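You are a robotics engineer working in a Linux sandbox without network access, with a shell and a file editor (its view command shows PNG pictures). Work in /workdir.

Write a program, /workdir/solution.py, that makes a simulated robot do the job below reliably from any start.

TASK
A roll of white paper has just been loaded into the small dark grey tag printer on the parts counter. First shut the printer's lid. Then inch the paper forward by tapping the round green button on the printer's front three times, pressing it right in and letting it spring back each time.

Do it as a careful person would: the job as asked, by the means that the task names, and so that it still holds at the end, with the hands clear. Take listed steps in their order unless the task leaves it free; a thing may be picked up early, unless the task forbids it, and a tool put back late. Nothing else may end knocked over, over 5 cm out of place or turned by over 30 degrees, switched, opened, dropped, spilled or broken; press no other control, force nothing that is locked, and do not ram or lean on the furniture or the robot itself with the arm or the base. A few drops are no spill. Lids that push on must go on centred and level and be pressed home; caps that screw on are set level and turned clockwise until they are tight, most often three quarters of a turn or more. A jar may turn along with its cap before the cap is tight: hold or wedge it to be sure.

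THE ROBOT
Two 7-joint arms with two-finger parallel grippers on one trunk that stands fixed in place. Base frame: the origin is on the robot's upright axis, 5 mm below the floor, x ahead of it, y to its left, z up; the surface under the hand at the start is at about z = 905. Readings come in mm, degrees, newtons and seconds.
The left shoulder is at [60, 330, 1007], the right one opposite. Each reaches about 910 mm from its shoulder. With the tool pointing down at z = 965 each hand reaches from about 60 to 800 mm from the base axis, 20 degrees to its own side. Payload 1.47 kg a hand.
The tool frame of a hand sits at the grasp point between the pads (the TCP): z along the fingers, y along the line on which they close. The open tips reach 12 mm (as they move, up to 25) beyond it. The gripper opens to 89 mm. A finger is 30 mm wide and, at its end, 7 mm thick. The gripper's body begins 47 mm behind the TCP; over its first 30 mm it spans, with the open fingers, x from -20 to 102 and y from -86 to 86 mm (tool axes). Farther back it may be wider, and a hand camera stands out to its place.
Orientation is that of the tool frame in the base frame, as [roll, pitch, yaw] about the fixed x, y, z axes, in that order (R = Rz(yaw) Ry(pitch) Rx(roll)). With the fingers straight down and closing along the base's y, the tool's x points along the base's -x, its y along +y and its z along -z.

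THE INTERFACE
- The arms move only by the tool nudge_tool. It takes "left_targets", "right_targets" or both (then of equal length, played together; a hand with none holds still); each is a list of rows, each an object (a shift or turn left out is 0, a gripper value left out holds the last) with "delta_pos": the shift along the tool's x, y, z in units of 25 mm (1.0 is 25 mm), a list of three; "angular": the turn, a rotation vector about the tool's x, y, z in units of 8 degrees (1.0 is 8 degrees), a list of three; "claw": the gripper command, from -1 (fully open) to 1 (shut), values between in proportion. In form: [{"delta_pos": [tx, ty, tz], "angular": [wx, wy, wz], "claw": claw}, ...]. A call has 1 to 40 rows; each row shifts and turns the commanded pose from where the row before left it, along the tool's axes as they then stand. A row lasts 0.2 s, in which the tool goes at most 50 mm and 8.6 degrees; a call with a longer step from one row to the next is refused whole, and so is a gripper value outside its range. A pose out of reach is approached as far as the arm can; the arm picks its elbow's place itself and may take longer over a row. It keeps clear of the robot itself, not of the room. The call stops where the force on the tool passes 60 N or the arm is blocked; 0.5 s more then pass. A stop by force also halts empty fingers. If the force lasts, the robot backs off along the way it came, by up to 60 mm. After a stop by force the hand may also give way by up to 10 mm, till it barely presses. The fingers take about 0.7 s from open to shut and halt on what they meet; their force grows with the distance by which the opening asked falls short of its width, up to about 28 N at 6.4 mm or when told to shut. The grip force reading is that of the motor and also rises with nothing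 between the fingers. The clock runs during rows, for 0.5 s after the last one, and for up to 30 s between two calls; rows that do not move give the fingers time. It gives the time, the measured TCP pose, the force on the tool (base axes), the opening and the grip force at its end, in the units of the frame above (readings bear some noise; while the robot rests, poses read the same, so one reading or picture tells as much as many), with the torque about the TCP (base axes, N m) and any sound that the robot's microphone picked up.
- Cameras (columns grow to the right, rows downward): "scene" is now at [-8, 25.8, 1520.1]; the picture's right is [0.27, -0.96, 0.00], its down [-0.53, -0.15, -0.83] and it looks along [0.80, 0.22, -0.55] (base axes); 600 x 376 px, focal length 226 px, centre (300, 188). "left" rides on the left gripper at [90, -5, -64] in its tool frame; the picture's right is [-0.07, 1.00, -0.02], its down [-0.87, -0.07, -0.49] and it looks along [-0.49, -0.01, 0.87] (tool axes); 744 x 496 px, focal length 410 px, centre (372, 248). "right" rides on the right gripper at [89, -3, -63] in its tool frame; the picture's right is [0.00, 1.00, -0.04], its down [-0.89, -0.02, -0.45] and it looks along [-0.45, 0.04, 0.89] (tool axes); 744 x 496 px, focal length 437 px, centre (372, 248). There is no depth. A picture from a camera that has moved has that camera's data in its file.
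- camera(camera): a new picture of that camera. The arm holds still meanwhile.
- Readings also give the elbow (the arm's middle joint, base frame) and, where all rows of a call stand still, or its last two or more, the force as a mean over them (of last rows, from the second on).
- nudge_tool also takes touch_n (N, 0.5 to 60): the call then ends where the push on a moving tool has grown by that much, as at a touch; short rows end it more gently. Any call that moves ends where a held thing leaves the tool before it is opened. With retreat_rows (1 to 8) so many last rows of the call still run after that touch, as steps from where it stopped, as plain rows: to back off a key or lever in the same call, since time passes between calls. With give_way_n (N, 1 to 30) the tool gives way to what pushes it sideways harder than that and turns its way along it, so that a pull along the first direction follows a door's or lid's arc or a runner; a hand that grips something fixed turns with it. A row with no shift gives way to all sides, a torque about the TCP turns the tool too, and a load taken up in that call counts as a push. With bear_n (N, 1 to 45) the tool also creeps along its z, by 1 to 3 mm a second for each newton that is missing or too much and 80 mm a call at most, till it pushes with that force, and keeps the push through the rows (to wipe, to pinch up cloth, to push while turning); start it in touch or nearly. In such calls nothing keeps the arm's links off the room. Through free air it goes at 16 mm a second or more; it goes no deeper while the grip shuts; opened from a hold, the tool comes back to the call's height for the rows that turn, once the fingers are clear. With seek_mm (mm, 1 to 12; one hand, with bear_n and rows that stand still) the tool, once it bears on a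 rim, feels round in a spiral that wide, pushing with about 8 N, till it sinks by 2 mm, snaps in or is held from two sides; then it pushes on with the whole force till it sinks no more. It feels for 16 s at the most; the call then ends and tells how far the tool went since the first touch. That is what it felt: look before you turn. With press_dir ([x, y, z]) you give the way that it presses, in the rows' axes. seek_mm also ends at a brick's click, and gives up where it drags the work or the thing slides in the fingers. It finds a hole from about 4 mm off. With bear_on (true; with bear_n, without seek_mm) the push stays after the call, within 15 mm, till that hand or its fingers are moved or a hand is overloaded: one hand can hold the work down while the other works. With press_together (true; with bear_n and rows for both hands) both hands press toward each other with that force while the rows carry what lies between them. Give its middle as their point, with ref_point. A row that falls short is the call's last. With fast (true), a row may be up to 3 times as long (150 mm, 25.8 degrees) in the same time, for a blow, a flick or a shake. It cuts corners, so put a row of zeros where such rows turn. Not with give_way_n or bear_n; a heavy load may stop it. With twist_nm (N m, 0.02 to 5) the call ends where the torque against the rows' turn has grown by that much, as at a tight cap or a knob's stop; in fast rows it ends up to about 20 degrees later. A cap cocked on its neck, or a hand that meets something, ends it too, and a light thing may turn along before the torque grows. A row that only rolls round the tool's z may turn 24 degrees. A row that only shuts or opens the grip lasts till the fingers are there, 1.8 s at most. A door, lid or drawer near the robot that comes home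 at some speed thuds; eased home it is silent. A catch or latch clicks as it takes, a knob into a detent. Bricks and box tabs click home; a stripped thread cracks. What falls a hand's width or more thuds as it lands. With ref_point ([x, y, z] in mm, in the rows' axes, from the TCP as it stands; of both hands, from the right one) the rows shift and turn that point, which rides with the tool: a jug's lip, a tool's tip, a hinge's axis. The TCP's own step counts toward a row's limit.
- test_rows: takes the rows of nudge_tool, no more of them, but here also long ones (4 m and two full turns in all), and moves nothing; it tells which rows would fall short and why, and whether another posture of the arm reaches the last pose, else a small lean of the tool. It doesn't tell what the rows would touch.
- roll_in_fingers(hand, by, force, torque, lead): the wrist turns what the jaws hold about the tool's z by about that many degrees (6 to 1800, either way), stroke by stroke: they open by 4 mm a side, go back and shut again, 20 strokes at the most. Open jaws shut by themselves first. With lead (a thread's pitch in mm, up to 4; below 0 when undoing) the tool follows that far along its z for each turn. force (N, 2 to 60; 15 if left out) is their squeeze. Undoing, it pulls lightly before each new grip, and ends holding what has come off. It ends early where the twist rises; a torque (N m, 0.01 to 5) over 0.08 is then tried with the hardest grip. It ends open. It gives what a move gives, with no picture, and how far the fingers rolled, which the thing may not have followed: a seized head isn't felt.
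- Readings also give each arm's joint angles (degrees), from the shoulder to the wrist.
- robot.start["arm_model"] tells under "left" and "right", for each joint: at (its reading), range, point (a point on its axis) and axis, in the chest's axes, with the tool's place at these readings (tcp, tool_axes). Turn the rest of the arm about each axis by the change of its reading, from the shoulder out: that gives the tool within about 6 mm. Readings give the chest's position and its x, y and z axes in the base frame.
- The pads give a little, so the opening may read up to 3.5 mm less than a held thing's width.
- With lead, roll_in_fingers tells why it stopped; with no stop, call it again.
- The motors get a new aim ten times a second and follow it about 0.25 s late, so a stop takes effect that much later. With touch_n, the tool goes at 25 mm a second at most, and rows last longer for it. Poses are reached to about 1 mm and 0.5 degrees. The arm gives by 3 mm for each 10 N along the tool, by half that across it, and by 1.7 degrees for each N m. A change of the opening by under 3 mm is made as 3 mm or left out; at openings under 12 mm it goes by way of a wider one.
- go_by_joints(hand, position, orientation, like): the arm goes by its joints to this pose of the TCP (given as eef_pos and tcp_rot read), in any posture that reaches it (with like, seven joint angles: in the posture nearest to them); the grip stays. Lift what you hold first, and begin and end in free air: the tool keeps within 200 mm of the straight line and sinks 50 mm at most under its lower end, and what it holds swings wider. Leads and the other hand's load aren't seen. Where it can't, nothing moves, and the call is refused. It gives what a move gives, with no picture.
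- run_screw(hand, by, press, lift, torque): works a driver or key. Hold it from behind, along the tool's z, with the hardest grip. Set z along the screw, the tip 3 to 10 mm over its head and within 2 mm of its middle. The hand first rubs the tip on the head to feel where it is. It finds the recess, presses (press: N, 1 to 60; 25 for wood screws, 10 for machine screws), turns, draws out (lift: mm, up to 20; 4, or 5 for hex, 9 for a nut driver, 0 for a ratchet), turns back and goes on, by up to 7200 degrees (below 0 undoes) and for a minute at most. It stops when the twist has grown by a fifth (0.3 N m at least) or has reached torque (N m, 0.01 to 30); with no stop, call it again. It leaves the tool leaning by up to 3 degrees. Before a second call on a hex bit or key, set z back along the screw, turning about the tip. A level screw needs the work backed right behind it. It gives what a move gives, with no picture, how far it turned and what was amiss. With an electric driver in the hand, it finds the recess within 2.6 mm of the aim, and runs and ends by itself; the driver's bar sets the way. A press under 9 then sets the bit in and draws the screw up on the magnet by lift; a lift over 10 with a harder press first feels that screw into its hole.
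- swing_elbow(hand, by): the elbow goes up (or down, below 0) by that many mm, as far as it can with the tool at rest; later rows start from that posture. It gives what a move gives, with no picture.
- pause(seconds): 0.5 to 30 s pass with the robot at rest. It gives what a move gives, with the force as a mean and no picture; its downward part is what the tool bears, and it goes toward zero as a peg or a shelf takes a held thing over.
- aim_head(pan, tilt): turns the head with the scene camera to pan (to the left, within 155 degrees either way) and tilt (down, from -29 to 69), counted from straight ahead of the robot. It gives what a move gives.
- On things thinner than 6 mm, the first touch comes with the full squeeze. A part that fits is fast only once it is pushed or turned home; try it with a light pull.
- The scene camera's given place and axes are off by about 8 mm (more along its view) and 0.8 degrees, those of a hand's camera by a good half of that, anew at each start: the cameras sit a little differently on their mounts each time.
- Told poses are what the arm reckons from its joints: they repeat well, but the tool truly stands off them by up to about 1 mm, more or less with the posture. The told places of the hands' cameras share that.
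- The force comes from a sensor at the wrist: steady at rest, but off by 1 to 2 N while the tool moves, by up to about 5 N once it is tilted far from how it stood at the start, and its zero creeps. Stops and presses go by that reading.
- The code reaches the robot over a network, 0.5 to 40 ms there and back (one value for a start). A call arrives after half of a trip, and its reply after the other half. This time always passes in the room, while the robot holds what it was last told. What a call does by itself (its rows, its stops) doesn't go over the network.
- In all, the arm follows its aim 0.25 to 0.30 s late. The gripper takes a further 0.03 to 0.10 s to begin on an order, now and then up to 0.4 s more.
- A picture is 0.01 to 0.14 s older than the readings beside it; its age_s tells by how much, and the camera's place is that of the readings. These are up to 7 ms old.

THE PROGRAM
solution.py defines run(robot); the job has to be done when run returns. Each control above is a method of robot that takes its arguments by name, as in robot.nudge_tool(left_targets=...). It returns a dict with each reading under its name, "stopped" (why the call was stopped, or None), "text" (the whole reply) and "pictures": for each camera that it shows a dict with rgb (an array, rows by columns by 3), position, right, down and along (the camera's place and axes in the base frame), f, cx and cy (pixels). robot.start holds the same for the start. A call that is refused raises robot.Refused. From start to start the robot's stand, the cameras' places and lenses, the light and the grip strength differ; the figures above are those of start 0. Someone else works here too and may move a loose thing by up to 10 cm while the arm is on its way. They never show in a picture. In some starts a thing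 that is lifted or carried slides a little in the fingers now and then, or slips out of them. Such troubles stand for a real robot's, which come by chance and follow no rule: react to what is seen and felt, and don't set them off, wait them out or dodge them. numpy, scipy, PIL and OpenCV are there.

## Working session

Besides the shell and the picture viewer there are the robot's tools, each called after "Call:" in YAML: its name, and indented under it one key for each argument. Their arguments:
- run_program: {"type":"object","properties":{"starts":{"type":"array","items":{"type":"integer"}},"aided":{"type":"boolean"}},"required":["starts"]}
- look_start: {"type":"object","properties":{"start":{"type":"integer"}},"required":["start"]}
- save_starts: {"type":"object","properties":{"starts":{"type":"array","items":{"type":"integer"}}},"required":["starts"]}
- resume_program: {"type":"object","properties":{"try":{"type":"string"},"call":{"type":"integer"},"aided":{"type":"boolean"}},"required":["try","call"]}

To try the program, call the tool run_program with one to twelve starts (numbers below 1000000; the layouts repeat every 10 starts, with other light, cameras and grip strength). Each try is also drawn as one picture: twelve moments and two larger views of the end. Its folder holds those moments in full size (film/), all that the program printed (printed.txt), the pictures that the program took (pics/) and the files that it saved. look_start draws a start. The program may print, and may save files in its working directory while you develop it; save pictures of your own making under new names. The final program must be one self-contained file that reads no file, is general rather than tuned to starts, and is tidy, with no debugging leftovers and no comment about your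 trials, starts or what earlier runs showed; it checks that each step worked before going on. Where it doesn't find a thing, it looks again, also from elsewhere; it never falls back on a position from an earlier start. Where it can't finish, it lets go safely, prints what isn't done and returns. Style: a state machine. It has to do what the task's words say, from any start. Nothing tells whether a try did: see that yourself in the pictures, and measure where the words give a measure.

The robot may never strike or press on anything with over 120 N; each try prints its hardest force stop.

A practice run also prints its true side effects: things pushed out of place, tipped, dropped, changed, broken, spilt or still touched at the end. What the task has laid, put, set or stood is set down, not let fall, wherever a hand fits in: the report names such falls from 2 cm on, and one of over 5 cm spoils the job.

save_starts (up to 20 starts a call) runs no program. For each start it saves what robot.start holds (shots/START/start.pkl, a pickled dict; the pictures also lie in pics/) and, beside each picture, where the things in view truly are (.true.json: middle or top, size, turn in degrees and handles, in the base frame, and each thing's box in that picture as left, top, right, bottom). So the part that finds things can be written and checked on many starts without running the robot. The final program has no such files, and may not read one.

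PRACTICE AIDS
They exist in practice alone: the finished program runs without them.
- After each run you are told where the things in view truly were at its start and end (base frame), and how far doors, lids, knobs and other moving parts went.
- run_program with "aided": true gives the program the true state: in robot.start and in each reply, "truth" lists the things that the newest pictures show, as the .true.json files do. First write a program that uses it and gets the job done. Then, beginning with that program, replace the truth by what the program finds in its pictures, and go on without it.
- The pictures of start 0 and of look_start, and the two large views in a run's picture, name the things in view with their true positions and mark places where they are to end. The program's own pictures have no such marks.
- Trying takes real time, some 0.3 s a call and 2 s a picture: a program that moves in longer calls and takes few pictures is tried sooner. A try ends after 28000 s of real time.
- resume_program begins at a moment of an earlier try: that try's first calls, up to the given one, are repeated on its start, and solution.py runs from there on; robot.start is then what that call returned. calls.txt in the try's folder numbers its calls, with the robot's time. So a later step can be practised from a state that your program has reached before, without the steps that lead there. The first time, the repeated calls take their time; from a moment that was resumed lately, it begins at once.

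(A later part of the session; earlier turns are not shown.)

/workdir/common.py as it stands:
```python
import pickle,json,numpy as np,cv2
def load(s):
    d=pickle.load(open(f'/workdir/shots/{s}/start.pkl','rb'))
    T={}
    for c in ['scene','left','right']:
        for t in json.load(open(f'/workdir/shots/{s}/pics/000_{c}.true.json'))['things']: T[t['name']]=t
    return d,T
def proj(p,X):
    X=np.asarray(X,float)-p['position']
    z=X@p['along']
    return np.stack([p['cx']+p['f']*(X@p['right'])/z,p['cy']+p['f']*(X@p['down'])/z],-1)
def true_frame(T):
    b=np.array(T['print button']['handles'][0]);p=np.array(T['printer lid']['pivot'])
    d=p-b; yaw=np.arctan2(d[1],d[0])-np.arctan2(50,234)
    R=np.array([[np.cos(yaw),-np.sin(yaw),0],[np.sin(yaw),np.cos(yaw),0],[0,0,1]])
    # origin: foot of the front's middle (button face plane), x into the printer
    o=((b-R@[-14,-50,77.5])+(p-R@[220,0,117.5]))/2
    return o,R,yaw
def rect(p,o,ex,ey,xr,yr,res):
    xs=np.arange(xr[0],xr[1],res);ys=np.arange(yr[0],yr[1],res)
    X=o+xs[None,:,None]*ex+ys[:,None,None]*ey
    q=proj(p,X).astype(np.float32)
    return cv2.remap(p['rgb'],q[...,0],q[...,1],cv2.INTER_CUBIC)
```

```bash
cd /workdir && python3 - <<'EOF'
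import re
for s in [0,1,3,4,15,6,7,8,19]:
    L=open(f'runs/005_start{s}/printed.txt').read().split('\n')
    out=[]
    for l in L:
        if l.startswith(('down','hooked','4 ','in ')):
            m=re.search(r'tcp \[(.*?)\] F \[(.*?)\] lid (\S+)',l)
            p=list(map(float,m[1].split()));f=list(map(float,m[2].split()))
            out.append((f'{p[2]:.1f}/{f[2]:.0f}/{m[3]}' if l[0]=='d' else l.split()[0]+f'{f}{m[3]}')+('*'+l.split('heard: ')[1][:-2] if 'heard' in l else ''))
    print(s,' '.join(out))
EOF
grep -E 'err' runs/005_start12/printed.txt | cut -c1-120; python3 -c "
from common import *
for s in range(20):
    d,T=load(s);print(s,d['left_joint angles'],d['right_joint angles'],d['right_tcp_rot'])"
```

```text
0 in[1.3, -0.0, 1.1]95.0 hooked[0.9, -0.1, 1.1]38.1 4[0.5, -0.4, 1.0]3.3 162.8/1/2.7 162.1/2/2.6 161.7/4/2.5 161.6/4/2.4 161.5/5/2.4 161.3/6/2.3 161.0/8/2.2 160.8/8/2.2 160.5/10/2.1 160.3/10/2.0 159.9/12/2.0 159.7/13/1.9 159.4/14/1.8 159.2/15/1.8 159.0/16/1.7 158.7/18/1.6 156.3/16/0.9 154.2/16/0.3*click 153.5/16/0.1
1 in[-2.2, -2.0, -2.2]88.5 hooked[-1.2, -1.6, -1.4]38.4 4[-1.0, -1.4, -0.3]3.4 164.0/-0/3.2 162.9/-0/2.8 161.6/0/2.5 161.0/2/2.3 160.7/3/2.3 160.3/4/2.2 159.8/5/2.0 159.5/6/1.9 159.4/6/1.8 158.9/7/1.7 158.5/8/1.6 155.9/7/0.9 154.7/7/0.5*click 153.7/7/0.2 153.2/8/-0.0 153.2/10/-0.0 153.2/11/-0.0 153.1/12/-0.0
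3 in[-2.0, -1.8, -0.6]88.9 hooked[-1.6, -1.0, -0.1]38.1 4[-1.2, -0.6, -0.2]3.1 162.1/0/2.6 161.7/1/2.5 161.1/3/2.3 160.8/3/2.3 160.5/5/2.1 160.0/6/2.0 159.4/7/1.9 159.0/9/1.7 158.7/9/1.7 158.3/9/1.6 156.4/9/0.9 155.2/9/0.6*click 153.5/9/0.1 153.0/10/-0.0 153.0/12/-0.0
4 in[-0.4, 0.0, 0.0]87.8 hooked[0.3, 0.6, 0.5]38.7 4[-0.3, -0.3, 0.5]3.7 164.1/1/3.5 163.2/1/3.3 161.7/1/2.8 160.6/1/2.6 160.3/3/2.5 160.0/4/2.4 159.8/6/2.4 159.6/6/2.3 159.5/8/2.3 159.3/9/2.2 159.1/10/2.2 159.1/11/2.1 158.9/12/2.0 158.7/13/2.0 158.4/14/1.9 158.2/15/1.9 158.0/16/1.8 157.7/17/1.8 157.5/18/1.7 157.3/19/1.7 157.3/20/1.6 154.2/19/0.8
15 in[0.2, 0.2, -0.1]89.0 hooked[0.7, 0.2, 0.4]38.6 4[0.1, 0.1, 0.3]3.4 164.0/1/3.3 162.5/1/2.9 161.4/1/2.6 160.9/3/2.5 160.9/3/2.4 160.6/4/2.3 160.1/5/2.2 159.8/6/2.1 159.3/8/2.1 159.0/9/2.0 158.8/10/1.9 158.4/11/1.8 158.1/12/1.7 157.8/13/1.6 155.5/12/0.9 154.3/12/0.5*click 153.5/11/0.3 152.4/12/-0.0
6 in[0.1, -0.1, 0.5]95.0 hooked[0.7, -0.0, 0.9]38.3 4[0.4, 0.1, 0.6]3.1 162.2/0/2.6 161.5/1/2.4 160.3/2/2.1 159.7/3/1.9 159.2/4/1.7 158.1/4/1.4 157.0/4/1.1 155.2/4/0.6*click 153.9/4/0.2 153.2/4/-0.0 153.2/5/-0.0 153.2/8/-0.0 153.1/9/-0.0 153.1/10/-0.0 153.1/12/-0.0 153.1/14/-0.0
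7 in[-0.7, -1.2, 4.6]95.0 hooked[-0.5, -0.6, 4.3]38.5 4[-1.0, -0.6, 2.3]3.2 162.7/2/2.9 161.5/3/2.6 161.2/5/2.6 161.1/6/2.5 161.0/7/2.5 161.0/8/2.5 160.9/10/2.5 160.8/11/2.5 160.7/12/2.4 160.6/13/2.4 160.5/14/2.4 160.2/17/2.3 160.1/17/2.3 160.0/19/2.3 159.9/20/2.3 159.8/22/2.2 159.7/22/2.2 159.4/24/2.2 159.3/24/2.2 159.2/27/2.1 159.1/28/2.1 159.0/29/2.1
8 in[0.1, 0.5, 0.5]95.0 hooked[0.9, 0.1, 0.8]37.9 4[0.1, 0.2, 0.6]3.0 162.7/1/2.8 161.9/1/2.5 160.5/2/2.1 159.2/3/1.8 158.2/3/1.5 157.2/3/1.2 155.8/3/0.8 155.1/3/0.6*click 153.3/3/0.1 152.9/4/-0.0 152.9/5/-0.0 152.9/6/-0.0 152.8/8/-0.0 152.8/10/-0.0 152.8/11/-0.0 152.8/12/-0.0 152.8/13/-0.0
19 in[0.2, 0.2, -0.3]92.4 hooked[0.5, 0.3, 0.0]37.8 4[0.2, -0.1, 0.4]3.3 163.6/0/3.0 162.5/1/2.6 162.3/2/2.6 162.0/3/2.5 161.6/4/2.4 161.4/6/2.4 161.1/7/2.3 161.1/8/2.2 160.9/9/2.2 160.7/10/2.1 160.3/11/2.1 160.1/12/2.0 159.9/14/2.0 159.9/15/1.9 159.6/17/1.8 159.4/18/1.8 159.1/19/1.7 158.9/20/1.7 158.7/21/1.6 155.3/19/0.7*click 154.3/19/0.3 153.1/20/-0.0
right err [-0.1  1.3 -0.6] J [71.2, -43.9, -26.4, 104.1, -22.6, 83.2, -175.1] F [-0.1, -0.2, 0.6] gap 88.9 stop None Non
left err [-45.8 105.3  22.3] J [-114.3, -85.5, 10.4, 85.9, 93.4, 138.6, 175.6] F [-0.2, -0.4, 0.2] gap 88.9 stop None No
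left err [   5.2 -138.6  -32.8] J [-114.3, -85.4, 10.4, 85.8, 93.4, 138.6, 175.6] F [0.1, 0.0, -0.1] gap 88.9 stop None 
left err [-68.8 -53.2  12.6] J [-114.3, -85.4, 10.4, 85.8, 93.4, 138.6, 175.6] F [-0.2, -0.1, -0.3] gap 88.9 stop None N
left err [-276.6 -144.7   30.2] J [-114.3, -85.4, 10.4, 85.8, 93.4, 138.6, 175.6] F [0.1, -0.4, -0.5] gap 70.0 stop None
left err [-367.3 -137.1   55.1] J [-111.5, -84.7, 13.3, 85.8, 90.1, 135.7, 175.4] F [-0.1, 0.0, 0.0] gap 70.0 stop None 
left err [-251.9  -20.4  141.3] J [-111.5, -84.7, 13.3, 85.8, 90.1, 135.7, 175.4] F [0.0, -0.1, 0.2] gap 70.0 stop None 
left err [-196.   -32.5   86.2] J [-111.5, -84.7, 13.3, 85.8, 90.1, 135.7, 175.4] F [-0.2, 0.0, 0.1] gap 70.0 stop None 
left err [-320.8   -2.1   55.2] J [-111.4, -84.8, 13.3, 86.1, 89.9, 135.8, 175.1] F [0.1, 0.0, 0.0] gap 0.0 stop None No
left err [-182.   120.1  169.1] J [-120.8, -84.8, 22.3, 85.6, 95.6, 127.1, 171.3] F [-0.2, 0.5, -0.1] gap 0.0 stop None 
left err [-6.   8.   5.4] J [-132.0, -78.8, 23.8, 23.2, 118.8, 97.0, 87.4] F [-0.1, 0.0, 0.2] gap 0.0 stop None None
left err [-1.2 -0.2 -0.1] J [-128.5, -99.4, 26.5, 48.7, 119.2, 94.2, 75.6] F [0.2, 0.3, -0.3] gap 0.0 stop None None
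left err [ 135.5 -138.4  -90. ] J [-132.4, -79.4, 24.4, 21.5, 118.6, 95.0, 84.6] F [0.6, 0.2, -0.1] gap 0.0 stop None No
0 [37.1, 0.5, 3.1, 40.8, -0.1, 138.8, -140.0] [44.5, 10.6, -4.5, 25.4, 1.3, 144.0, -138.7] [180.0, 0.1, 179.9]
1 [48.4, -6.1, -7.0, 53.2, -1.0, 132.9, -139.4] [42.8, 1.6, -0.5, 44.0, 0.0, 134.5, -137.5] [-179.9, -0.1, 179.8]
2 [36.7, -4.1, 2.8, 49.8, 0.3, 134.3, -140.4] [37.1, 7.3, 8.3, 34.7, -1.5, 138.0, -135.7] [179.9, 0.0, 179.9]
3 [59.3, -7.8, -16.7, 48.8, -3.5, 138.5, -139.9] [52.1, -37.4, -25.9, 99.4, -16.8, 114.3, -156.0] [-180.0, -0.1, 179.9]
4 [34.9, -2.8, 3.9, 46.5, 0.4, 136.4, -140.7] [-61.6, -40.5, 28.8, 99.1, 20.6, 116.3, 150.5] [179.8, 0.0, -179.9]
5 [32.1, -3.7, 6.9, 49.0, 0.8, 134.5, -140.5] [-61.6, -40.5, 28.9, 99.1, 20.6, 116.3, 150.6] [179.9, 0.0, 179.9]
6 [45.0, -13.2, -5.5, 59.9, -1.7, 133.2, -141.5] [37.1, 4.7, 7.2, 39.4, -0.9, 135.9, -136.3] [180.0, 0.0, 180.0]
7 [42.7, 4.1, 0.2, 39.8, 0.0, 136.2, -137.2] [39.2, 0.6, 2.7, 44.4, 0.0, 134.9, -138.1] [180.0, 0.0, -180.0]
8 [35.3, -5.6, 1.7, 47.5, 0.3, 138.1, -142.7] [-66.6, -42.4, 30.1, 98.8, 22.5, 117.6, 147.5] [179.9, 0.0, -180.0]
9 [42.5, 3.8, -1.8, 36.9, 0.3, 139.3, -139.0] [41.8, 5.9, -0.1, 33.8, 0.0, 140.2, -138.3] [180.0, 0.0, 179.9]
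10 [35.7, -3.6, 2.6, 45.9, 0.2, 137.7, -141.6] [-61.6, -40.6, 28.9, 99.0, 20.5, 116.3, 150.5] [-180.0, 0.0, 180.0]
11 [51.6, -11.1, -9.6, 58.1, -2.5, 132.8, -139.6] [41.9, -3.1, -1.0, 49.8, -0.1, 133.3, -139.1] [180.0, 0.0, 179.9]
12 [-44.7, -5.2, -1.9, 51.0, -0.3, 134.2, 133.3] [39.5, 1.9, 2.6, 42.3, -0.1, 135.7, -137.8] [180.0, 0.0, 179.9]
13 [42.1, -3.7, -3.5, 44.6, -0.3, 139.1, -141.8] [-61.6, -40.6, 28.8, 99.1, 20.5, 116.3, 150.6] [180.0, 0.0, -180.0]
14 [36.3, -5.0, 2.0, 49.1, 0.2, 136.0, -141.5] [52.2, -37.6, -25.8, 99.5, -16.9, 114.2, -155.9] [180.0, 0.0, -180.0]
15 [37.0, -0.9, 3.8, 45.8, 0.1, 135.1, -139.1] [39.6, -2.7, 0.5, 48.0, 0.1, 134.6, -139.7] [179.9, 0.0, 180.0]
16 [35.7, -7.1, 2.6, 53.9, 0.4, 133.1, -141.3] [43.5, 0.7, -1.5, 44.8, 0.0, 134.5, -138.0] [-180.0, 0.0, 180.0]
17 [38.9, -8.7, -0.5, 55.3, 0.0, 133.4, -141.8] [25.2, -1.1, 15.5, 46.5, 0.4, 134.4, -138.9] [179.9, 0.1, 179.9]
18 [38.5, -6.5, -1.1, 48.5, -0.2, 138.0, -142.6] [-61.6, -40.6, 28.9, 99.1, 20.5, 116.3, 150.5] [180.0, 0.0, 180.0]
19 [41.2, -4.5, -2.2, 47.7, -0.2, 136.7, -141.2] [36.0, 0.5, 4.3, 41.4, -0.1, 138.1, -139.7] [180.0, 0.0, 179.9]
```

```bash
cd /workdir && ls runs/005_start0/*.pkl | xargs -n1 basename | tr '\n' ' '; python3 -c "
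from common import *
import glob
g=lambda im:(255*(im/255.)**0.7).astype(np.uint8)
def L(s,n,flip):
    im=g(pickle.load(open(glob.glob(f'runs/005_start{s}/v{n:02d}*.pkl')[0],'rb'))['pic']['rgb'])
    return cv2.resize(im[::-1,::-1] if flip else im,(600,400),interpolation=cv2.INTER_AREA)
rows=[np.hstack([L(0,1,1),L(0,2,1),L(0,3,0)]),np.hstack([L(0,5,0),L(4,7,1),L(7,8,1)]),np.hstack([L(1,8,1),L(1,9,1),L(1,10,0)])]
cv2.imwrite('mine/z.png',np.vstack(rows)[...,::-1])
"
```

```text
v01_right.pkl v02_left.pkl v03_left.pkl v04_scene.pkl v05_left.pkl v06_right.pkl v07_right.pkl v08_right.pkl v09_right.pkl v10_left.pkl v11_right.pkl 
```

View /workdir/mine/z.png

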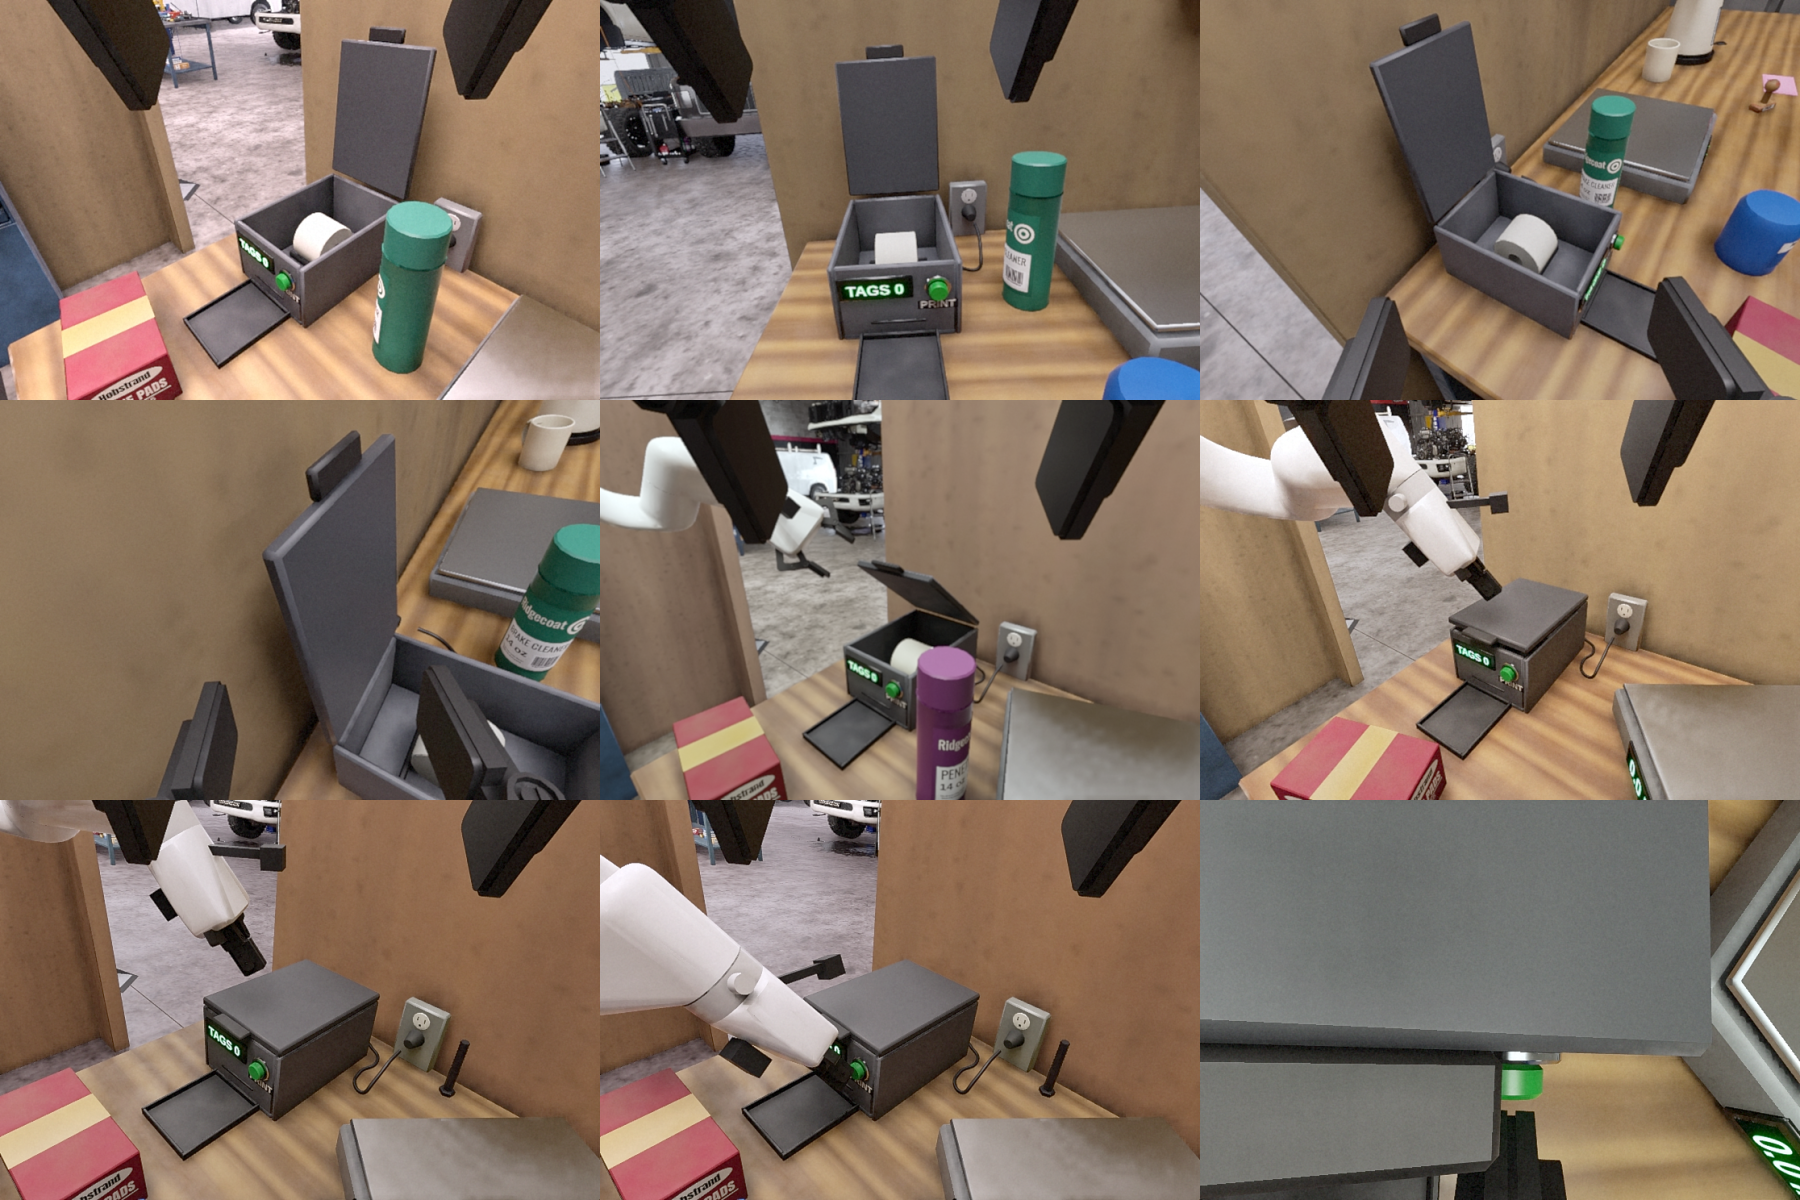

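```bash
cd /workdir && mkdir -p src && cat > src/a_geometry.py <<'EOF'
import itertools
from dataclasses import dataclass

import cv2
import numpy as np
from scipy.optimize import least_squares
from scipy.spatial.transform import Rotation

# ---------------------------------------------------------------------------
# The printer's shape (mm, degrees). Its frame has the origin at the foot of the
# front's middle, x into the printer, y to the left and z up. The lid's frame
# runs from the hinge to the free edge, to the left, and out of the lid's top.
# ---------------------------------------------------------------------------
BODY = ((0, -80, 0), (220, 80, 110))
TRAY = ((-120, -50, 0), (0, 50, 8))
LID = ((0, -80, -6), (220, 80, 6))
TAB = ((220, -30, -3), (240, 30, 7))
HINGE = np.array([220.0, 0.0, 117.5])
BUTTON_FACE = np.array([-14.0, -50.0, 77.5])
BUTTON_MIDDLE = np.array([-9.0, -50.0, 77.5])
BUTTON_RADIUS = 11.5
BUTTON_TRAVEL = 4.0
LID_UPRIGHT = 92.0
COUNTER_ABOUT = 905.0

UP = np.array([0.0, 0.0, 1.0])


def unit(vector):
    vector = np.asarray(vector, float)
    return vector / np.linalg.norm(vector)


def heading(azimuth, elevation=0.0):
    a, e = np.radians([azimuth, elevation])
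    return np.array([np.cos(a) * np.cos(e), np.sin(a) * np.cos(e), np.sin(e)])


def azimuth_of(vector):
    return float(np.degrees(np.arctan2(vector[1], vector[0])))


def tool_axes(fingers, camera_side):
    """Tool axes with z along `fingers` and x as near to `camera_side` as can be."""
    z = unit(fingers)
    x = unit(camera_side - z * (z @ camera_side))
    return np.column_stack([x, np.cross(z, x), z])


def lid_axes(angle):
    c, s = np.cos(np.radians(angle)), np.sin(np.radians(angle))
    return np.array([[-c, 0, s], [0, 1, 0], [s, 0, c]])


def lid_point(angle, local):
    """Points of the lid's frame in the printer's frame."""
    return HINGE + np.asarray(local, float) @ lid_axes(angle).T


@dataclass(frozen=True)
class Printer:
    """Where the printer stands in the base frame, and how far its lid is open."""
    x: float
    y: float
    z: float
    yaw: float
    lid: float

    @property
    def values(self):
        return np.array([self.x, self.y, self.z, self.yaw, self.lid])

    @property
    def axes(self):
        c, s = np.cos(np.radians(self.yaw)), np.sin(np.radians(self.yaw))
        return np.array([[c, -s, 0], [s, c, 0], [0, 0, 1]])

    def with_lid(self, angle):
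        return Printer(self.x, self.y, self.z, self.yaw, angle)

    def to_base(self, local):
        return self.values[:3] + np.asarray(local, float) @ self.axes.T

    def to_local(self, point):
        return (point - self.values[:3]) @ self.axes

    def place(self, local, on_lid):
        """Model points in the base frame; those marked `on_lid` are in the lid's frame."""
        return self.to_base(np.where(on_lid[:, None], lid_point(self.lid, local), local))

    def shift_from(self, other):
        corners = list(itertools.product(*zip(*BODY)))
        return np.linalg.norm(self.to_base(corners) - other.to_base(corners), axis=1).max()


EOF
cat > src/b_vision.py <<'EOF'
# ---------------------------------------------------------------------------
# Seeing the printer: its outline is fitted to the edges in the pictures.
# ---------------------------------------------------------------------------
EDGE_WEAK, EDGE_FULL = 1.5, 5.0
ROUGH_PRINTER = np.array([200, 200, 12, 40, 30.0])
KNOWN_HEIGHT = np.array([200, 200, 0.3, 40, 30.0])
ROUGH_MOUNT = np.array([0.5, 0.5, 0.5, 4, 4, 5.0])
KNOWN_MOUNT = np.array([0.08, 0.08, 0.08, 0.6, 0.6, 0.6])


class Block:
    """A box of the model, with points spread along its edges."""

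    def __init__(self, span, on_lid, spacing=6.0):
        self.span, self.on_lid = np.array(span, float), on_lid
        self.corners = np.array(list(itertools.product(*self.span.T)))
        points, ways, faces = [], [], []
        for axis in range(3):
            a, b = (axis + 1) % 3, (axis + 2) % 3
            low, high = self.span[:, axis]
            for i, j in itertools.product((0, 1), repeat=2):
                for place in np.linspace(low + 4, high - 4, int((high - low) / spacing)):
                    point = np.empty(3)
                    point[[axis, a, b]] = place, self.span[i, a], self.span[j, b]
                    points.append(point)
                    ways.append(np.eye(3)[axis])
                    faces.append([np.eye(3)[a] * (2 * i - 1), np.eye(3)[b] * (2 * j - 1)])
        self.points, self.ways, self.faces = map(np.array, (points, ways, faces))

    def contour(self, eye):
        """The points and directions of the edges that bound the box as seen from `eye`."""
        facing = np.einsum('nkj,nj->nk', self.faces, eye - self.points) > 0
        rim = facing[:, 0] != facing[:, 1]
        return self.points[rim], self.ways[rim]


BLOCKS = [Block(BODY, False), Block(TRAY, False), Block(LID, True), Block(TAB, True)]


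@dataclass
class Outline:
    """Model points with their places and outward normals in a picture."""
    local: np.ndarray
    on_lid: np.ndarray
    pixels: np.ndarray
    normals: np.ndarray

    def only(self, keep):
        return Outline(self.local[keep], self.on_lid[keep], self.pixels[keep], self.normals[keep])


class View:
    """One picture. `mount` (rotation vector, shift) corrects the camera's told place."""

    def __init__(self, camera, picture):
        self.camera = camera
        self.position = np.array(picture['position'], float)
        self.axes = np.array([picture[k] for k in ('right', 'down', 'along')], float)
        self.focal = picture['f']
        self.centre = np.array([picture['cx'], picture['cy']]) - 0.5
        rgb = cv2.GaussianBlur(np.asarray(picture['rgb'], np.float32) / 255, (0, 0), 0.9)
        self.size = np.array(rgb.shape[1::-1])
        lab = cv2.cvtColor(rgb, cv2.COLOR_RGB2Lab)
        # Nearly everything round the printer is lighter or more colourful than it is.
        vivid = lab[..., 0] + 1.5 * np.hypot(lab[..., 1], lab[..., 2])
        self.slope = np.dstack([cv2.Sobel(vivid, cv2.CV_32F, *d) / 8 for d in ((1, 0), (0, 1))])
        self.spots = self._green_spots(rgb)
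        self.edges = self.button = None
        self.share = 0.0

    @staticmethod
    def _green_spots(rgb):
        """The middles and radii of the roundish, solid green patches."""
        red, green, blue = np.moveaxis(rgb, 2, 0)
        mask = (green - np.maximum(red, blue) > 0.05 + 0.15 * green).astype(np.uint8)
        spots = []
        for patch in cv2.findContours(mask, cv2.RETR_EXTERNAL, cv2.CHAIN_APPROX_NONE)[0]:
            m = cv2.moments(cv2.convexHull(patch))
            reach = cv2.minEnclosingCircle(patch)[1]
            if m['m00'] > max(6, 0.35 * np.pi * reach ** 2):
                spots.append((np.array([m['m10'], m['m01']]) / m['m00'],
                              np.sqrt(m['m00'] / np.pi) + 0.5))
        return spots

    def corrected(self, mount):
        turn = cv2.Rodrigues(np.radians(mount[:3]))[0]
        return self.position + mount[3:] @ self.axes, turn @ self.axes

    def project(self, points, mount):
        position, axes = self.corrected(mount)
        seen = (points - position) @ axes.T
        return self.centre + self.focal * seen[..., :2] / np.maximum(seen[..., 2:], 10.0)

    def outline(self, printer, mount):
        """The part of the printer's silhouette that falls inside the picture."""
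        eye = printer.to_local(self.position)
        parts, hulls = [], []
        for block in BLOCKS:
            points, ways = block.contour((eye - HINGE) @ lid_axes(printer.lid) if block.on_lid else eye)
            stack = np.vstack([points, points + ways, block.corners])
            on_lid = np.full(len(stack), block.on_lid)
            pixels, ahead, corners = np.split(
                self.project(printer.place(stack, on_lid), mount), [len(points), 2 * len(points)])
            normals = (ahead - pixels)[:, ::-1] * [1, -1]
            normals /= np.linalg.norm(normals, axis=1, keepdims=True) + 1e-9
            normals *= np.sign(np.sum(normals * (pixels - corners.mean(0)), 1, keepdims=True))
            parts.append((points, on_lid[:len(points)], pixels, normals))
            hulls.append(cv2.convexHull(corners.astype(np.float32))[:, 0])
        outline = Outline(*map(np.concatenate, zip(*parts)))
        keep = np.all((outline.pixels > 3) & (outline.pixels < self.size - 4), axis=1)
        beside = outline.pixels + 2.5 * outline.normals
        for hull in hulls:
            inward = (np.roll(hull, -1, 0) - hull)[:, ::-1] * [-1, 1]
            keep &= np.any(np.einsum('nkj,kj->nk', beside[:, None] - hull, inward) < 0, axis=1)
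        return outline.only(keep)

    def rise(self, pixels, normals):
        """How steeply the picture gets more vivid outward, at (points, trials, 2) places."""
        slope = cv2.remap(self.slope, pixels.astype(np.float32), None, cv2.INTER_LINEAR)
        rise = np.einsum('nkj,nj->nk', slope, normals)
        return np.where(rise > 0.88 * np.linalg.norm(slope, axis=2), rise, 0.0)

    def across(self, outline, offsets):
        return self.rise(outline.pixels[:, None] + offsets[:, None] * outline.normals[:, None],
                         outline.normals)

    def score(self, printer, mount, slack):
        """The share of the outline that has an edge within `slack` pixels."""
        outline = self.outline(printer, mount)
        if len(outline.pixels) < 40:
            return 0.0
        rise = self.across(outline, np.arange(-slack, slack + 0.1, 1.0))
        return float(np.minimum(rise.max(1) / EDGE_FULL, 1).mean())

    def match(self, printer, mount, slack):
        """Pairs the outline with the picture's edges, and the button with a green spot."""
        outline = self.outline(printer, mount)
        self.edges, self.button, self.share = outline.only(slice(0)), None, 0.0
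        if len(outline.pixels) < 40:
            return
        offsets = np.arange(-slack, slack + 0.1, 0.25)
        rise = self.across(outline, offsets)
        best = np.argmax(rise * (1 - 0.5 * (offsets / max(slack, 6)) ** 2), axis=1)
        peak = np.maximum(rise - 0.6 * rise[np.arange(len(best)), best, None], 0)
        peak *= np.abs(offsets - offsets[best, None]) <= 2
        offset = peak @ offsets / (peak.sum(1) + 1e-9)
        found = (rise.max(1) > EDGE_WEAK) & (best > 0) & (best < len(offsets) - 1)
        outline.pixels = outline.pixels + offset[:, None] * outline.normals
        self.edges = outline.only(found)
        self.share = float(np.mean(found & (np.abs(offset) < 1.5)))
        middle = printer.to_base(BUTTON_MIDDLE)
        expected, radius = self.project(middle, mount), self.button_size(middle)
        for pixel, size in self.spots:
            if np.linalg.norm(pixel - expected) < slack + 0.3 * radius and 0.75 < size / radius < 1.35:
                self.button = pixel

    def misfit(self, printer, mount):
        edges = self.edges
        pixels = self.project(printer.place(edges.local, edges.on_lid), mount)
        errors = np.sum((pixels - edges.pixels) * edges.normals, axis=1)
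        if self.button is None:
            return errors
        off = self.project(printer.to_base(BUTTON_MIDDLE), mount) - self.button
        return np.concatenate([errors, np.tile(off, 6)])

    def button_size(self, point):
        return BUTTON_RADIUS * self.focal / max((point - self.position) @ self.axes[2], 10.0)

    def guesses(self, height, lid, mount):
        """Printers that would have their button at one of the green spots, the best first."""
        position, axes = self.corrected(mount)
        ranked = []
        for pixel, size in self.spots:
            ray = np.append((pixel - self.centre) / self.focal, 1) @ axes
            if ray[2] > -0.1:
                continue
            point = position + ray * (height + BUTTON_MIDDLE[2] - position[2]) / ray[2]
            if not 0.55 < size / self.button_size(point) < 1.6:
                continue
            trials = []
            for yaw in azimuth_of(ray) + np.arange(-92, 93, 4):
                arm = Printer(0, 0, 0, yaw, lid).to_base(BUTTON_MIDDLE)
                trial = Printer(*(point - arm), yaw, lid)
                trials.append((self.score(trial, mount, self.focal / 90), trial))
            ranked.append(max(trials, key=lambda t: t[0]))
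        return [trial for _, trial in sorted(ranked, key=lambda t: -t[0])[:3]]

    def slid_mount(self, printer, mount):
        """The mount, tipped so that the body's outline lies best on the picture's edges."""
        outline = self.outline(printer, mount)
        outline = outline.only(~outline.on_lid)
        if len(outline.pixels) < 20:
            return mount
        steps = np.linspace(-0.07, 0.07, 31)
        tips = np.array(list(itertools.product(steps, steps)))
        rise = np.max([self.rise((outline.pixels + d * outline.normals)[:, None] + tips * self.focal,
                                 outline.normals) for d in (-2, 0, 2)], axis=0)
        right, down = np.degrees(tips[np.argmax(np.minimum(rise, EDGE_FULL).sum(0))])
        return mount + [-down, right, 0, 0, 0, 0]


def adjust(views, printer, mounts, prior):
    """Fits the printer and the mounts to the edges that the views have matched."""
    cameras = sorted({view.camera for view in views})
    start = np.concatenate([printer.values] + [mounts[c] for c in cameras])
    mean = np.concatenate([printer.values] + [prior.mounts[c] for c in cameras])
    mean[2] = prior.height
    spread = np.concatenate([prior.printer_spread] + [prior.mount_spread(c) for c in cameras])

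    def unpack(values):
        return Printer(*values[:5]), dict(zip(cameras, values[5:].reshape(-1, 6)))

    def errors(values):
        trial, trial_mounts = unpack(values)
        pixels = np.concatenate([v.misfit(trial, trial_mounts[v.camera]) for v in views])
        softened = np.sign(pixels) * np.sqrt(np.log1p(pixels ** 2))
        return np.concatenate([0.6 * softened, (values - mean) / spread])

    return unpack(least_squares(errors, start, x_scale='jac', max_nfev=25, ftol=1e-5).x)


class Sight:
    """Finds the printer in pictures, and learns the counter's height and the cameras' mounts."""

    def __init__(self):
        self.mounts = {camera: np.zeros(6) for camera in ('scene', 'left', 'right')}
        self.calibrated = set()
        self.height = COUNTER_ABOUT

    @property
    def printer_spread(self):
        return KNOWN_HEIGHT if self.calibrated else ROUGH_PRINTER

    def mount_spread(self, camera):
        spread = KNOWN_MOUNT if camera in self.calibrated else ROUGH_MOUNT
        return spread * (1.8 if camera == 'scene' else 1.0)

    def _settle(self, view, printer, mount):
        for slack in (10, 6, 4, 3):
            if slack in (10, 4):
                angles = [printer.lid, *np.arange(0, 106, 1.5)]
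                printer = max(map(printer.with_lid, angles),
                              key=lambda p: view.score(p, mount, slack / 2 - 1))
            view.match(printer, mount, slack)
            printer, mounts = adjust([view], printer, {view.camera: mount}, self)
            mount = mounts[view.camera]
        view.match(printer, mount, 3)
        return view.share, printer, mount

    def locate(self, view, expected=None):
        """The printer as this one picture shows it, or None."""
        mount = self.mounts[view.camera]
        fits = []
        for guess, guess_mount in self._guesses(view, expected, mount):
            fits.append(self._settle(view, guess, guess_mount))
            if view.share > 0.7 and view.button is not None:
                break
        if not fits:
            return None
        _, printer, mount = max(fits, key=lambda fit: fit[0])
        view.match(printer, mount, 3)
        return printer if view.share > (0.6 if view.button is None else 0.48) else None

    def _guesses(self, view, expected, mount):
        if expected is not None:
            yield expected, mount
            yield expected, view.slid_mount(expected, mount)
        for guess in view.guesses(self.height, expected.lid if expected else LID_UPRIGHT, mount):
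            yield guess, mount

    def calibrate(self, views, printer):
        """Fits one printer to located views from several sides; None if they disagree."""
        self.calibrated = set()
        self.mounts = {camera: np.zeros(6) for camera in self.mounts}
        shares = [view.share for view in views]
        mounts = self.mounts
        for _ in range(3):
            printer, mounts = adjust(views, printer, mounts, self)
        for view in views:
            view.match(printer, mounts[view.camera], 3)
        if any(view.share < 0.75 * share for view, share in zip(views, shares)):
            return None
        printer, mounts = adjust(views, printer, mounts, self)
        self.mounts.update(mounts)
        self.calibrated, self.height = set(mounts), printer.z
        return printer


EOF
cat src/a_geometry.py src/b_vision.py > vis.py
cat > t1.py <<'EOF'
from common import *
import vis,time,sys
np.set_printoptions(precision=1,suppress=True,linewidth=200)
for s in map(int,sys.argv[1:]):
    d,T=load(s);o,R,yaw=true_frame(T);tr=np.array([*o,np.degrees(yaw),T['printer lid']['now']])
    out=[]
    t=time.time()
    for c in ['scene','left','right']:
        v=vis.View(c,d['pictures'][c]);p=vis.Sight().locate(v)
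        out.append(f"{c[0]} {v.share:.2f}{'b' if v.button is not None else ' '} "+(str(np.round(p.values-tr).astype(int)) if p else 'None').ljust(22))
    print(str(s).rjust(3),' | '.join(out),f'{time.time()-t:.1f}s')
EOF
python3 t1.py $(seq 0 19)
```

```text
  0 s 0.77b [12 -4 -5  0  2]       | l 0.85b [ 3  1 -6  0  1]       | r 0.89b [ 2 -4 -6  0  2]       0.7s
  1 s 0.83b [35  9  8  0  1]       | l 0.86b [ 1 -1  7  0  4]       | r 0.83b [  6  -1  -5   0 -56]  0.6s
  2 s 0.76b [20 12  5  1  2]       | l 0.66b [21  3  0  1  5]       | r 0.39b None                   0.8s
  3 s 0.84b [27  2 -6  0  1]       | l 0.79b [ 9  3 -7  0 -4]       | r 0.53b [ 2 -1 -2  0  3]       0.8s
  4 s 0.84b [26  1 -4  0  1]       | l 0.90b [  0   4  -1   1 -59]  | r 0.54b [ 0 14  5 -1 -2]       0.9s
  5 s 0.84b [18 13  1  1  2]       | l 0.89b [  5   0   4   1 -71]  | r 0.15  None                   0.7s
  6 s 0.80b [5 1 6 1 1]            | l 0.74b [ 7 -2  0  1  2]       | r 0.86b [ 4  5 -1  0 -8]       0.6s
  7 s 0.63b [ 5 -9  6  0  2]       | l 0.88b [ 2 -2 -2  0  2]       | r 0.83b [ 6  3 -8  0  1]       0.9s
  8 s 0.96b [ -3  11 -12   1   2]  | l 0.85b [  4  -3  -4   0 -10]  | r 0.34b None                   0.6s
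  9 s 0.82b [ 3 13 -2  0  2]       | l 0.88b [-2  3  1  0  0]       | r 0.91b [ 8  2 -4  0  2]       0.5s
 10 s 0.75b [15  4 -5  0  0]       | l 0.82b [ 3 -5  0  0  1]       | r 0.19b None                   0.7s
 11 s 0.82b [18 -5  1 -1  1]       | l 0.85b [ 5 -2 -1  0  3]       | r 0.78b [ 7  4  0  0 -3]       0.6s
 12 s 0.81b [ 12 -15   1   0   0]  | l 0.65b [-4 -1  5  0 10]       | r 0.62b [ 11   1  -6   0 -22]  0.5s
 13 s 0.78b [20  4 -8  0  1]       | l 0.82b [ 9 -4 -4  0  4]       | r 0.52b [-5 -2  1  0  3]       0.9s
 14 s 0.85b [9 6 2 0 2]            | l 0.92b [ -6   1   1   0 -64]  | r 0.27  None                   0.6s
 15 s 0.88b [ 44   9  -4   2 -96]  | l 0.79b [ 9  4 -4  0  0]       | r 0.72b [ 6 -2  4  0 -4]       0.6s
 16 s 0.72b [19  0 -5  0  1]       | l 0.75b [5 1 4 0 1]            | r 0.70b [  1   9   4   0 -31]  0.6s
 17 s 0.81b [18 -4  3 -1  2]       | l 0.82b [ 7 -1  4  0 -5]       | r 0.67b [6 9 2 0 1]            0.9s
 18 s 0.93b [-1  9 -4  0  1]       | l 0.68b [4 2 5 0 0]            | r 0.49b [ 0  2 -1  1 -3]       0.5s
 19 s 0.83b [ 6  3 -1  0  1]       | l 0.84b [ 4  0  1  0 -1]       | r 0.77b [  6  -8  -3  -1 -16]  0.6s
```

```bash
cd /workdir && cat > t2.py <<'EOF'
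from common import *
import vis,time,sys,glob
np.set_printoptions(precision=1,suppress=True,linewidth=200)
def L(s,n):
    f=glob.glob(f'runs/005_start{s}/v{n:02d}*.pkl')[0];d=pickle.load(open(f,'rb'))
    return vis.View(f.split('_')[-1][:-4],d['pic']),{t['name']:t for t in d['truth']}
def tv(T):
    o,R,yaw=true_frame(T);return np.array([*o,np.degrees(yaw),T['printer lid']['now']])
data=[]
for s in [0,1,3,4,15,6,7,8,19]:
    d,T=load(s);tr=tv(T)
    S=vis.Sight();vs=[L(s,n)[0] for n in (1,2,3)]
    t=time.time()
    ps=[S.locate(v) for v in vs]; sh=[round(v.share,2) for v in vs]
    p=S.calibrate(vs,ps[1])
    print(s,sh,[round(v.share,2) for v in vs],p.values-tr,f'{time.time()-t:.1f}s',S.mounts['left'],S.mounts['right'])
    out=[];more=[]
    for n in (5,6,7,8,9,11):
        v,T2=L(s,n);q=S.locate(v,p)
        out.append(f'{v.share:.2f}'+(str(q.values-tv({**T,**T2})) if q else 'None'))
        if n in (5,7,8): more.append((v,tv({**T,**T2})))
        p=q or p
    print('    ',' '.join(out))
    data.append([(v,tr) for v in vs]+more)
for D in data:
    for v,_ in D: v.slope=None
pickle.dump(data,open('mine/cal.pkl','wb'))
EOF
python3 t2.py
cat > t3.py <<'EOF'
from common import *
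import vis
from scipy.optimize import least_squares
np.set_printoptions(precision=2,suppress=True,linewidth=200)
data=pickle.load(open('mine/cal.pkl','rb'))
names=['bias','bx0','bx1','by','bz1','tx0','ty','tz1','lr0','lr1','ly','lt0','lt1','ar1','ay','at0','at1','btx','bty','btz','bz0']
def J(e):
    l,on=e.local,e.on_lid;N=len(l);M=np.zeros((N,3,len(names)))
    tray=~on&((l[:,0]<0)|((l[:,0]==0)&(abs(l[:,1])==50)));body=~on&~tray;tab=on&(l[:,0]>220);lid=on&~tab
    def put(n,m,ax,sg=1): M[m,ax,names.index(n)]=(sg*np.ones(N))[m]
    sy=np.sign(l[:,1])
    put('bx0',body&(l[:,0]==0),0);put('bx1',body&(l[:,0]==220),0);put('by',body&(abs(l[:,1])==80),1,sy);put('bz1',body&(l[:,2]==110),2);put('bz0',~on&(l[:,2]==0),2)
    put('tx0',tray&(l[:,0]==-120),0);put('ty',tray&(abs(l[:,1])==50),1,sy);put('tz1',tray&(l[:,2]==8),2)
    put('lr0',lid&(l[:,0]==0),0);put('lr1',lid&(l[:,0]==220),0);put('ly',lid&(abs(l[:,1])==80),1,sy);put('lt0',lid&(l[:,2]==-6),2);put('lt1',lid&(l[:,2]==6),2)
    put('ar1',tab&(l[:,0]==240),0);put('ay',tab&(abs(l[:,1])==30),1,sy);put('at0',tab&(l[:,2]==-3),2);put('at1',tab&(l[:,2]==7),2)
    return M
Ms=[[J(v.edges) for v,_ in D] for D in data]
K=len(names)
def res(x,show=False):
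    g=x[:K];out=[g/3];ee=[];bb=[]
    for i,D in enumerate(data):
        y=x[K+16*i:K+16*i+16];m={'left':y[:6],'right':y[6:12]}
        out+= [y[:12]/np.tile(vis.ROUGH_MOUNT,2),y[12:]/[.3,.3,.3,.1]]
        for (v,tr),M in zip(D,Ms[i]):
            p=vis.Printer(*(D[0][1][:4]+y[12:]),tr[4]);e=v.edges
            r=((v.project(p.place(e.local+M@g,e.on_lid),m[v.camera])-e.pixels)*e.normals).sum(1)+g[0];ee.append(r)
            if v.button is not None:
                b=v.project(p.to_base(vis.BUTTON_MIDDLE+g[17:20]),m[v.camera])-v.button;bb.append(b);r=np.r_[r,np.tile(b,6)]
            out.append(.6*np.sign(r)*np.sqrt(np.log1p(r**2)))
    if show: print(np.median(abs(np.concatenate(ee))),np.std(bb,0),len(bb))
    return np.concatenate(out)
x=least_squares(res,np.zeros(K+16*len(data)),x_scale='jac',max_nfev=40).x
res(x,1);print({n:round(float(a),2) for n,a in zip(names,x)});print(x[K:].reshape(-1,16).std(0))
EOF
python3 t3.py
```

```text
0 [0.67, 0.69, 0.68] [0.7, 0.56, 0.65] [ 3.  -4.  -4.7 -0.4  0.9] 0.8s [ 0.4 -0.  -0.2 -2.9 -1.4 -3.7] [ 0.1 -0.4 -0.1 -2.8 -1.3 -8.2]
     0.56None 0.68[ 3.1 -3.2 -4.7 -0.5  0.6] 0.76[ 2.7 -4.2 -4.7 -0.6  0.1] 0.86[ 1.9 -5.  -4.6 -0.2 -0.6] 0.75[ 1.6 -5.1 -4.5 -0.  -0.6] 0.81[ 2.2 -4.7 -4.6 -0.1 -0.5]
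1 [0.79, 0.77, 0.72] [0.78, 0.77, 0.7] [-0.9 -1.3  0.5  0.2  0.9] 0.8s [-0.1 -0.5  0.2 -0.7 -3.  -0. ] [  0.7  -0.3   0.4  -4.5  -1.6 -16.5]
     0.74[-0.1 -0.7  0.4  0.2  0.1] 0.76[-0.5 -0.6  0.5  0.1  0.7] 0.80[-1.1 -1.7  0.5  0.2  0.4] 0.91[-2.2 -3.   0.7  0.5 -0.2] 0.89[-3.9 -3.9  0.7  0.6 -0.4] 0.90[-2.4 -3.   0.7  0.4 -0.2]
3 [0.81, 0.68, 0.67] [0.81, 0.58, 0.63] [ 2.  -1.5 -3.3 -0.2  1.1] 0.6s [-0.4 -0.  -0.  -3.   0.7 -8.3] [ 0.4 -0.5  0.2 -6.7 -2.4 -5.4]
     0.68[ 1.6 -0.  -3.4  0.3 -0.3] 0.77[ 2.1 -1.2 -3.3 -0.4  0.9] 0.86[ 2.8 -0.8 -3.4 -0.5  0.3] 0.91[ 1.8 -1.7 -3.2 -0.3 -0.4] 0.86[-0.2 -2.7 -3.2 -0.3 -0.4] 0.91[ 1.3 -2.1 -3.2 -0.1 -0.2]
4 [0.73, 0.67, 0.67] [0.67, 0.67, 0.62] [-3.   3.2  0.7  0.2  1.1] 0.9s [ 0.1 -0.2 -0.4  0.1  1.3 -7.6] [  0.7   0.    0.1  -8.3  -1.1 -10.1]
     0.79[-2.8  3.   0.6  0.4  0.5] 0.69[-3.3  3.9  0.7 -0.1  0.6] 0.73[-4.2  2.4  0.7 -0.5  0.5] 0.71[-3.7  2.4  0.8  0.5 -0.4] 0.68[-5.8  1.3  0.9  0.6 -0.3] 0.71[-3.9  2.3  0.8  0.5 -0.2]
15 [0.78, 0.7, 0.71] [0.77, 0.71, 0.67] [ 2.7 -1.2 -2.3  0.1  1. ] 0.6s [ 0.   0.  -0.2 -1.8 -4.5 -9.2] [-0.2 -0.6  0.  -3.2 -3.9 -2.6]
     0.76[ 1.6 -1.  -2.3  0.2  0.8] 0.78[ 2.6 -1.1 -2.4 -0.   0.9] 0.84[ 2.4 -1.6 -2.3  0.   0.1] 0.90[ 1.3 -2.4 -2.2  0.3 -0.3] 0.89[-0.5 -3.  -2.2  0.3 -0.3] 0.90[ 1.4 -2.6 -2.2  0.2 -0.2]
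6 [0.74, 0.79, 0.63] [0.75, 0.78, 0.61] [ 2.8 -1.4 -1.8  0.5  1.3] 0.7s [-0.3  0.   0.3 -2.   3.4 -0.7] [ 0.1  0.1  0.3 -2.9 -2.5 -3.9]
     0.72[ 3.4  0.9 -1.7  0.1 -0. ] 0.72[ 2.8 -1.5 -1.8  0.5  1.6] 0.83[ 4.2  0.1 -1.9  0.5  0.1] 0.85[ 3.  -1.4 -1.8  0.6 -0.2] 0.44None 0.87[ 3.3 -1.9 -1.8  0.5  0.2]
7 [0.7, 0.7, 0.61] [0.71, 0.7, 0.56] [ 2.7 -1.4 -0.6  0.1  1.1] 0.9s [-0.2 -0.1  0.  -4.1  1.8 -3.1] [ 0.6 -0.1  0.1 -4.   0.2 -9.6]
     0.63[ 5.9  3.6 -0.5 -0.4 -0.3] 0.73[ 1.3  0.4 -0.7  0.3  1. ] 0.86[ 1.9  0.1 -0.7  0.1 -0.2] 0.92[ 0.9 -0.4 -0.6  0.3 -0.6] 0.83[-0.5 -0.7 -0.6  0.3 -0.7] 0.97[ 0.7 -0.6 -0.6  0.2 -0.5]
8 [0.75, 0.71, 0.67] [0.74, 0.72, 0.61] [ 2.2 -1.3 -0.7  0.   1.1] 0.5s [ 0.1 -0.3 -0.2  1.5 -2.7 -5.1] [-0.1 -0.1  0.3 -4.6 -2.5 -6.1]
     0.65[ 2.1  1.5 -0.8  0.1 -0.1] 0.73[ 1.9 -1.2 -0.7 -0.   1.1] 0.84[ 2.  -1.2 -0.8  0.1  0.1] 0.98[ 1.5 -1.5 -0.7  0.2 -0.5] 0.87[ 1.1 -1.9 -0.7  0.3 -0.5] 0.97[ 1.  -1.9 -0.7  0.2 -0.4]
19 [0.72, 0.74, 0.62] [0.69, 0.72, 0.57] [ 1.2 -1.1 -1.2 -0.2  0.8] 0.5s [-0.2  0.2  0.4 -1.3 -2.8 -3.1] [ 0.4 -0.8  0.4 -1.  -4.4 -4.4]
     0.65[ 1.4 -1.2 -1.3  0.2  0.1] 0.68[ 1.  -0.7 -1.2 -0.3  0.7] 0.76[ 0.1 -1.4 -1.3 -0.5  0.5] 0.82[ 0.3 -1.4 -1.2 -0.  -0.4] 0.71[-1.3 -1.9 -1.2  0.  -0.4] 0.83[ 0.4 -2.1 -1.2  0.1 -0.3]
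0.24032597093163266 [0.32 0.36] 34
{'bias': -0.06, 'bx0': 1.01, 'bx1': -0.77, 'by': -0.63, 'bz1': -1.48, 'tx0': -0.37, 'ty': -0.29, 'tz1': 2.48, 'lr0': -0.8, 'lr1': -1.51, 'ly': -0.87, 'lt0': 1.99, 'lt1': 0.27, 'ar1': -1.34, 'ay': -0.71, 'at0': 3.25, 'at1': -1.18, 'btx': 0.68, 'bty': 0.45, 'btz': 1.76, 'bz0': 1.64}
[0.25 0.27 0.24 1.59 2.82 4.12 0.32 0.31 0.15 3.92 2.71 3.5  0.4  0.74 0.41 0.17]
```

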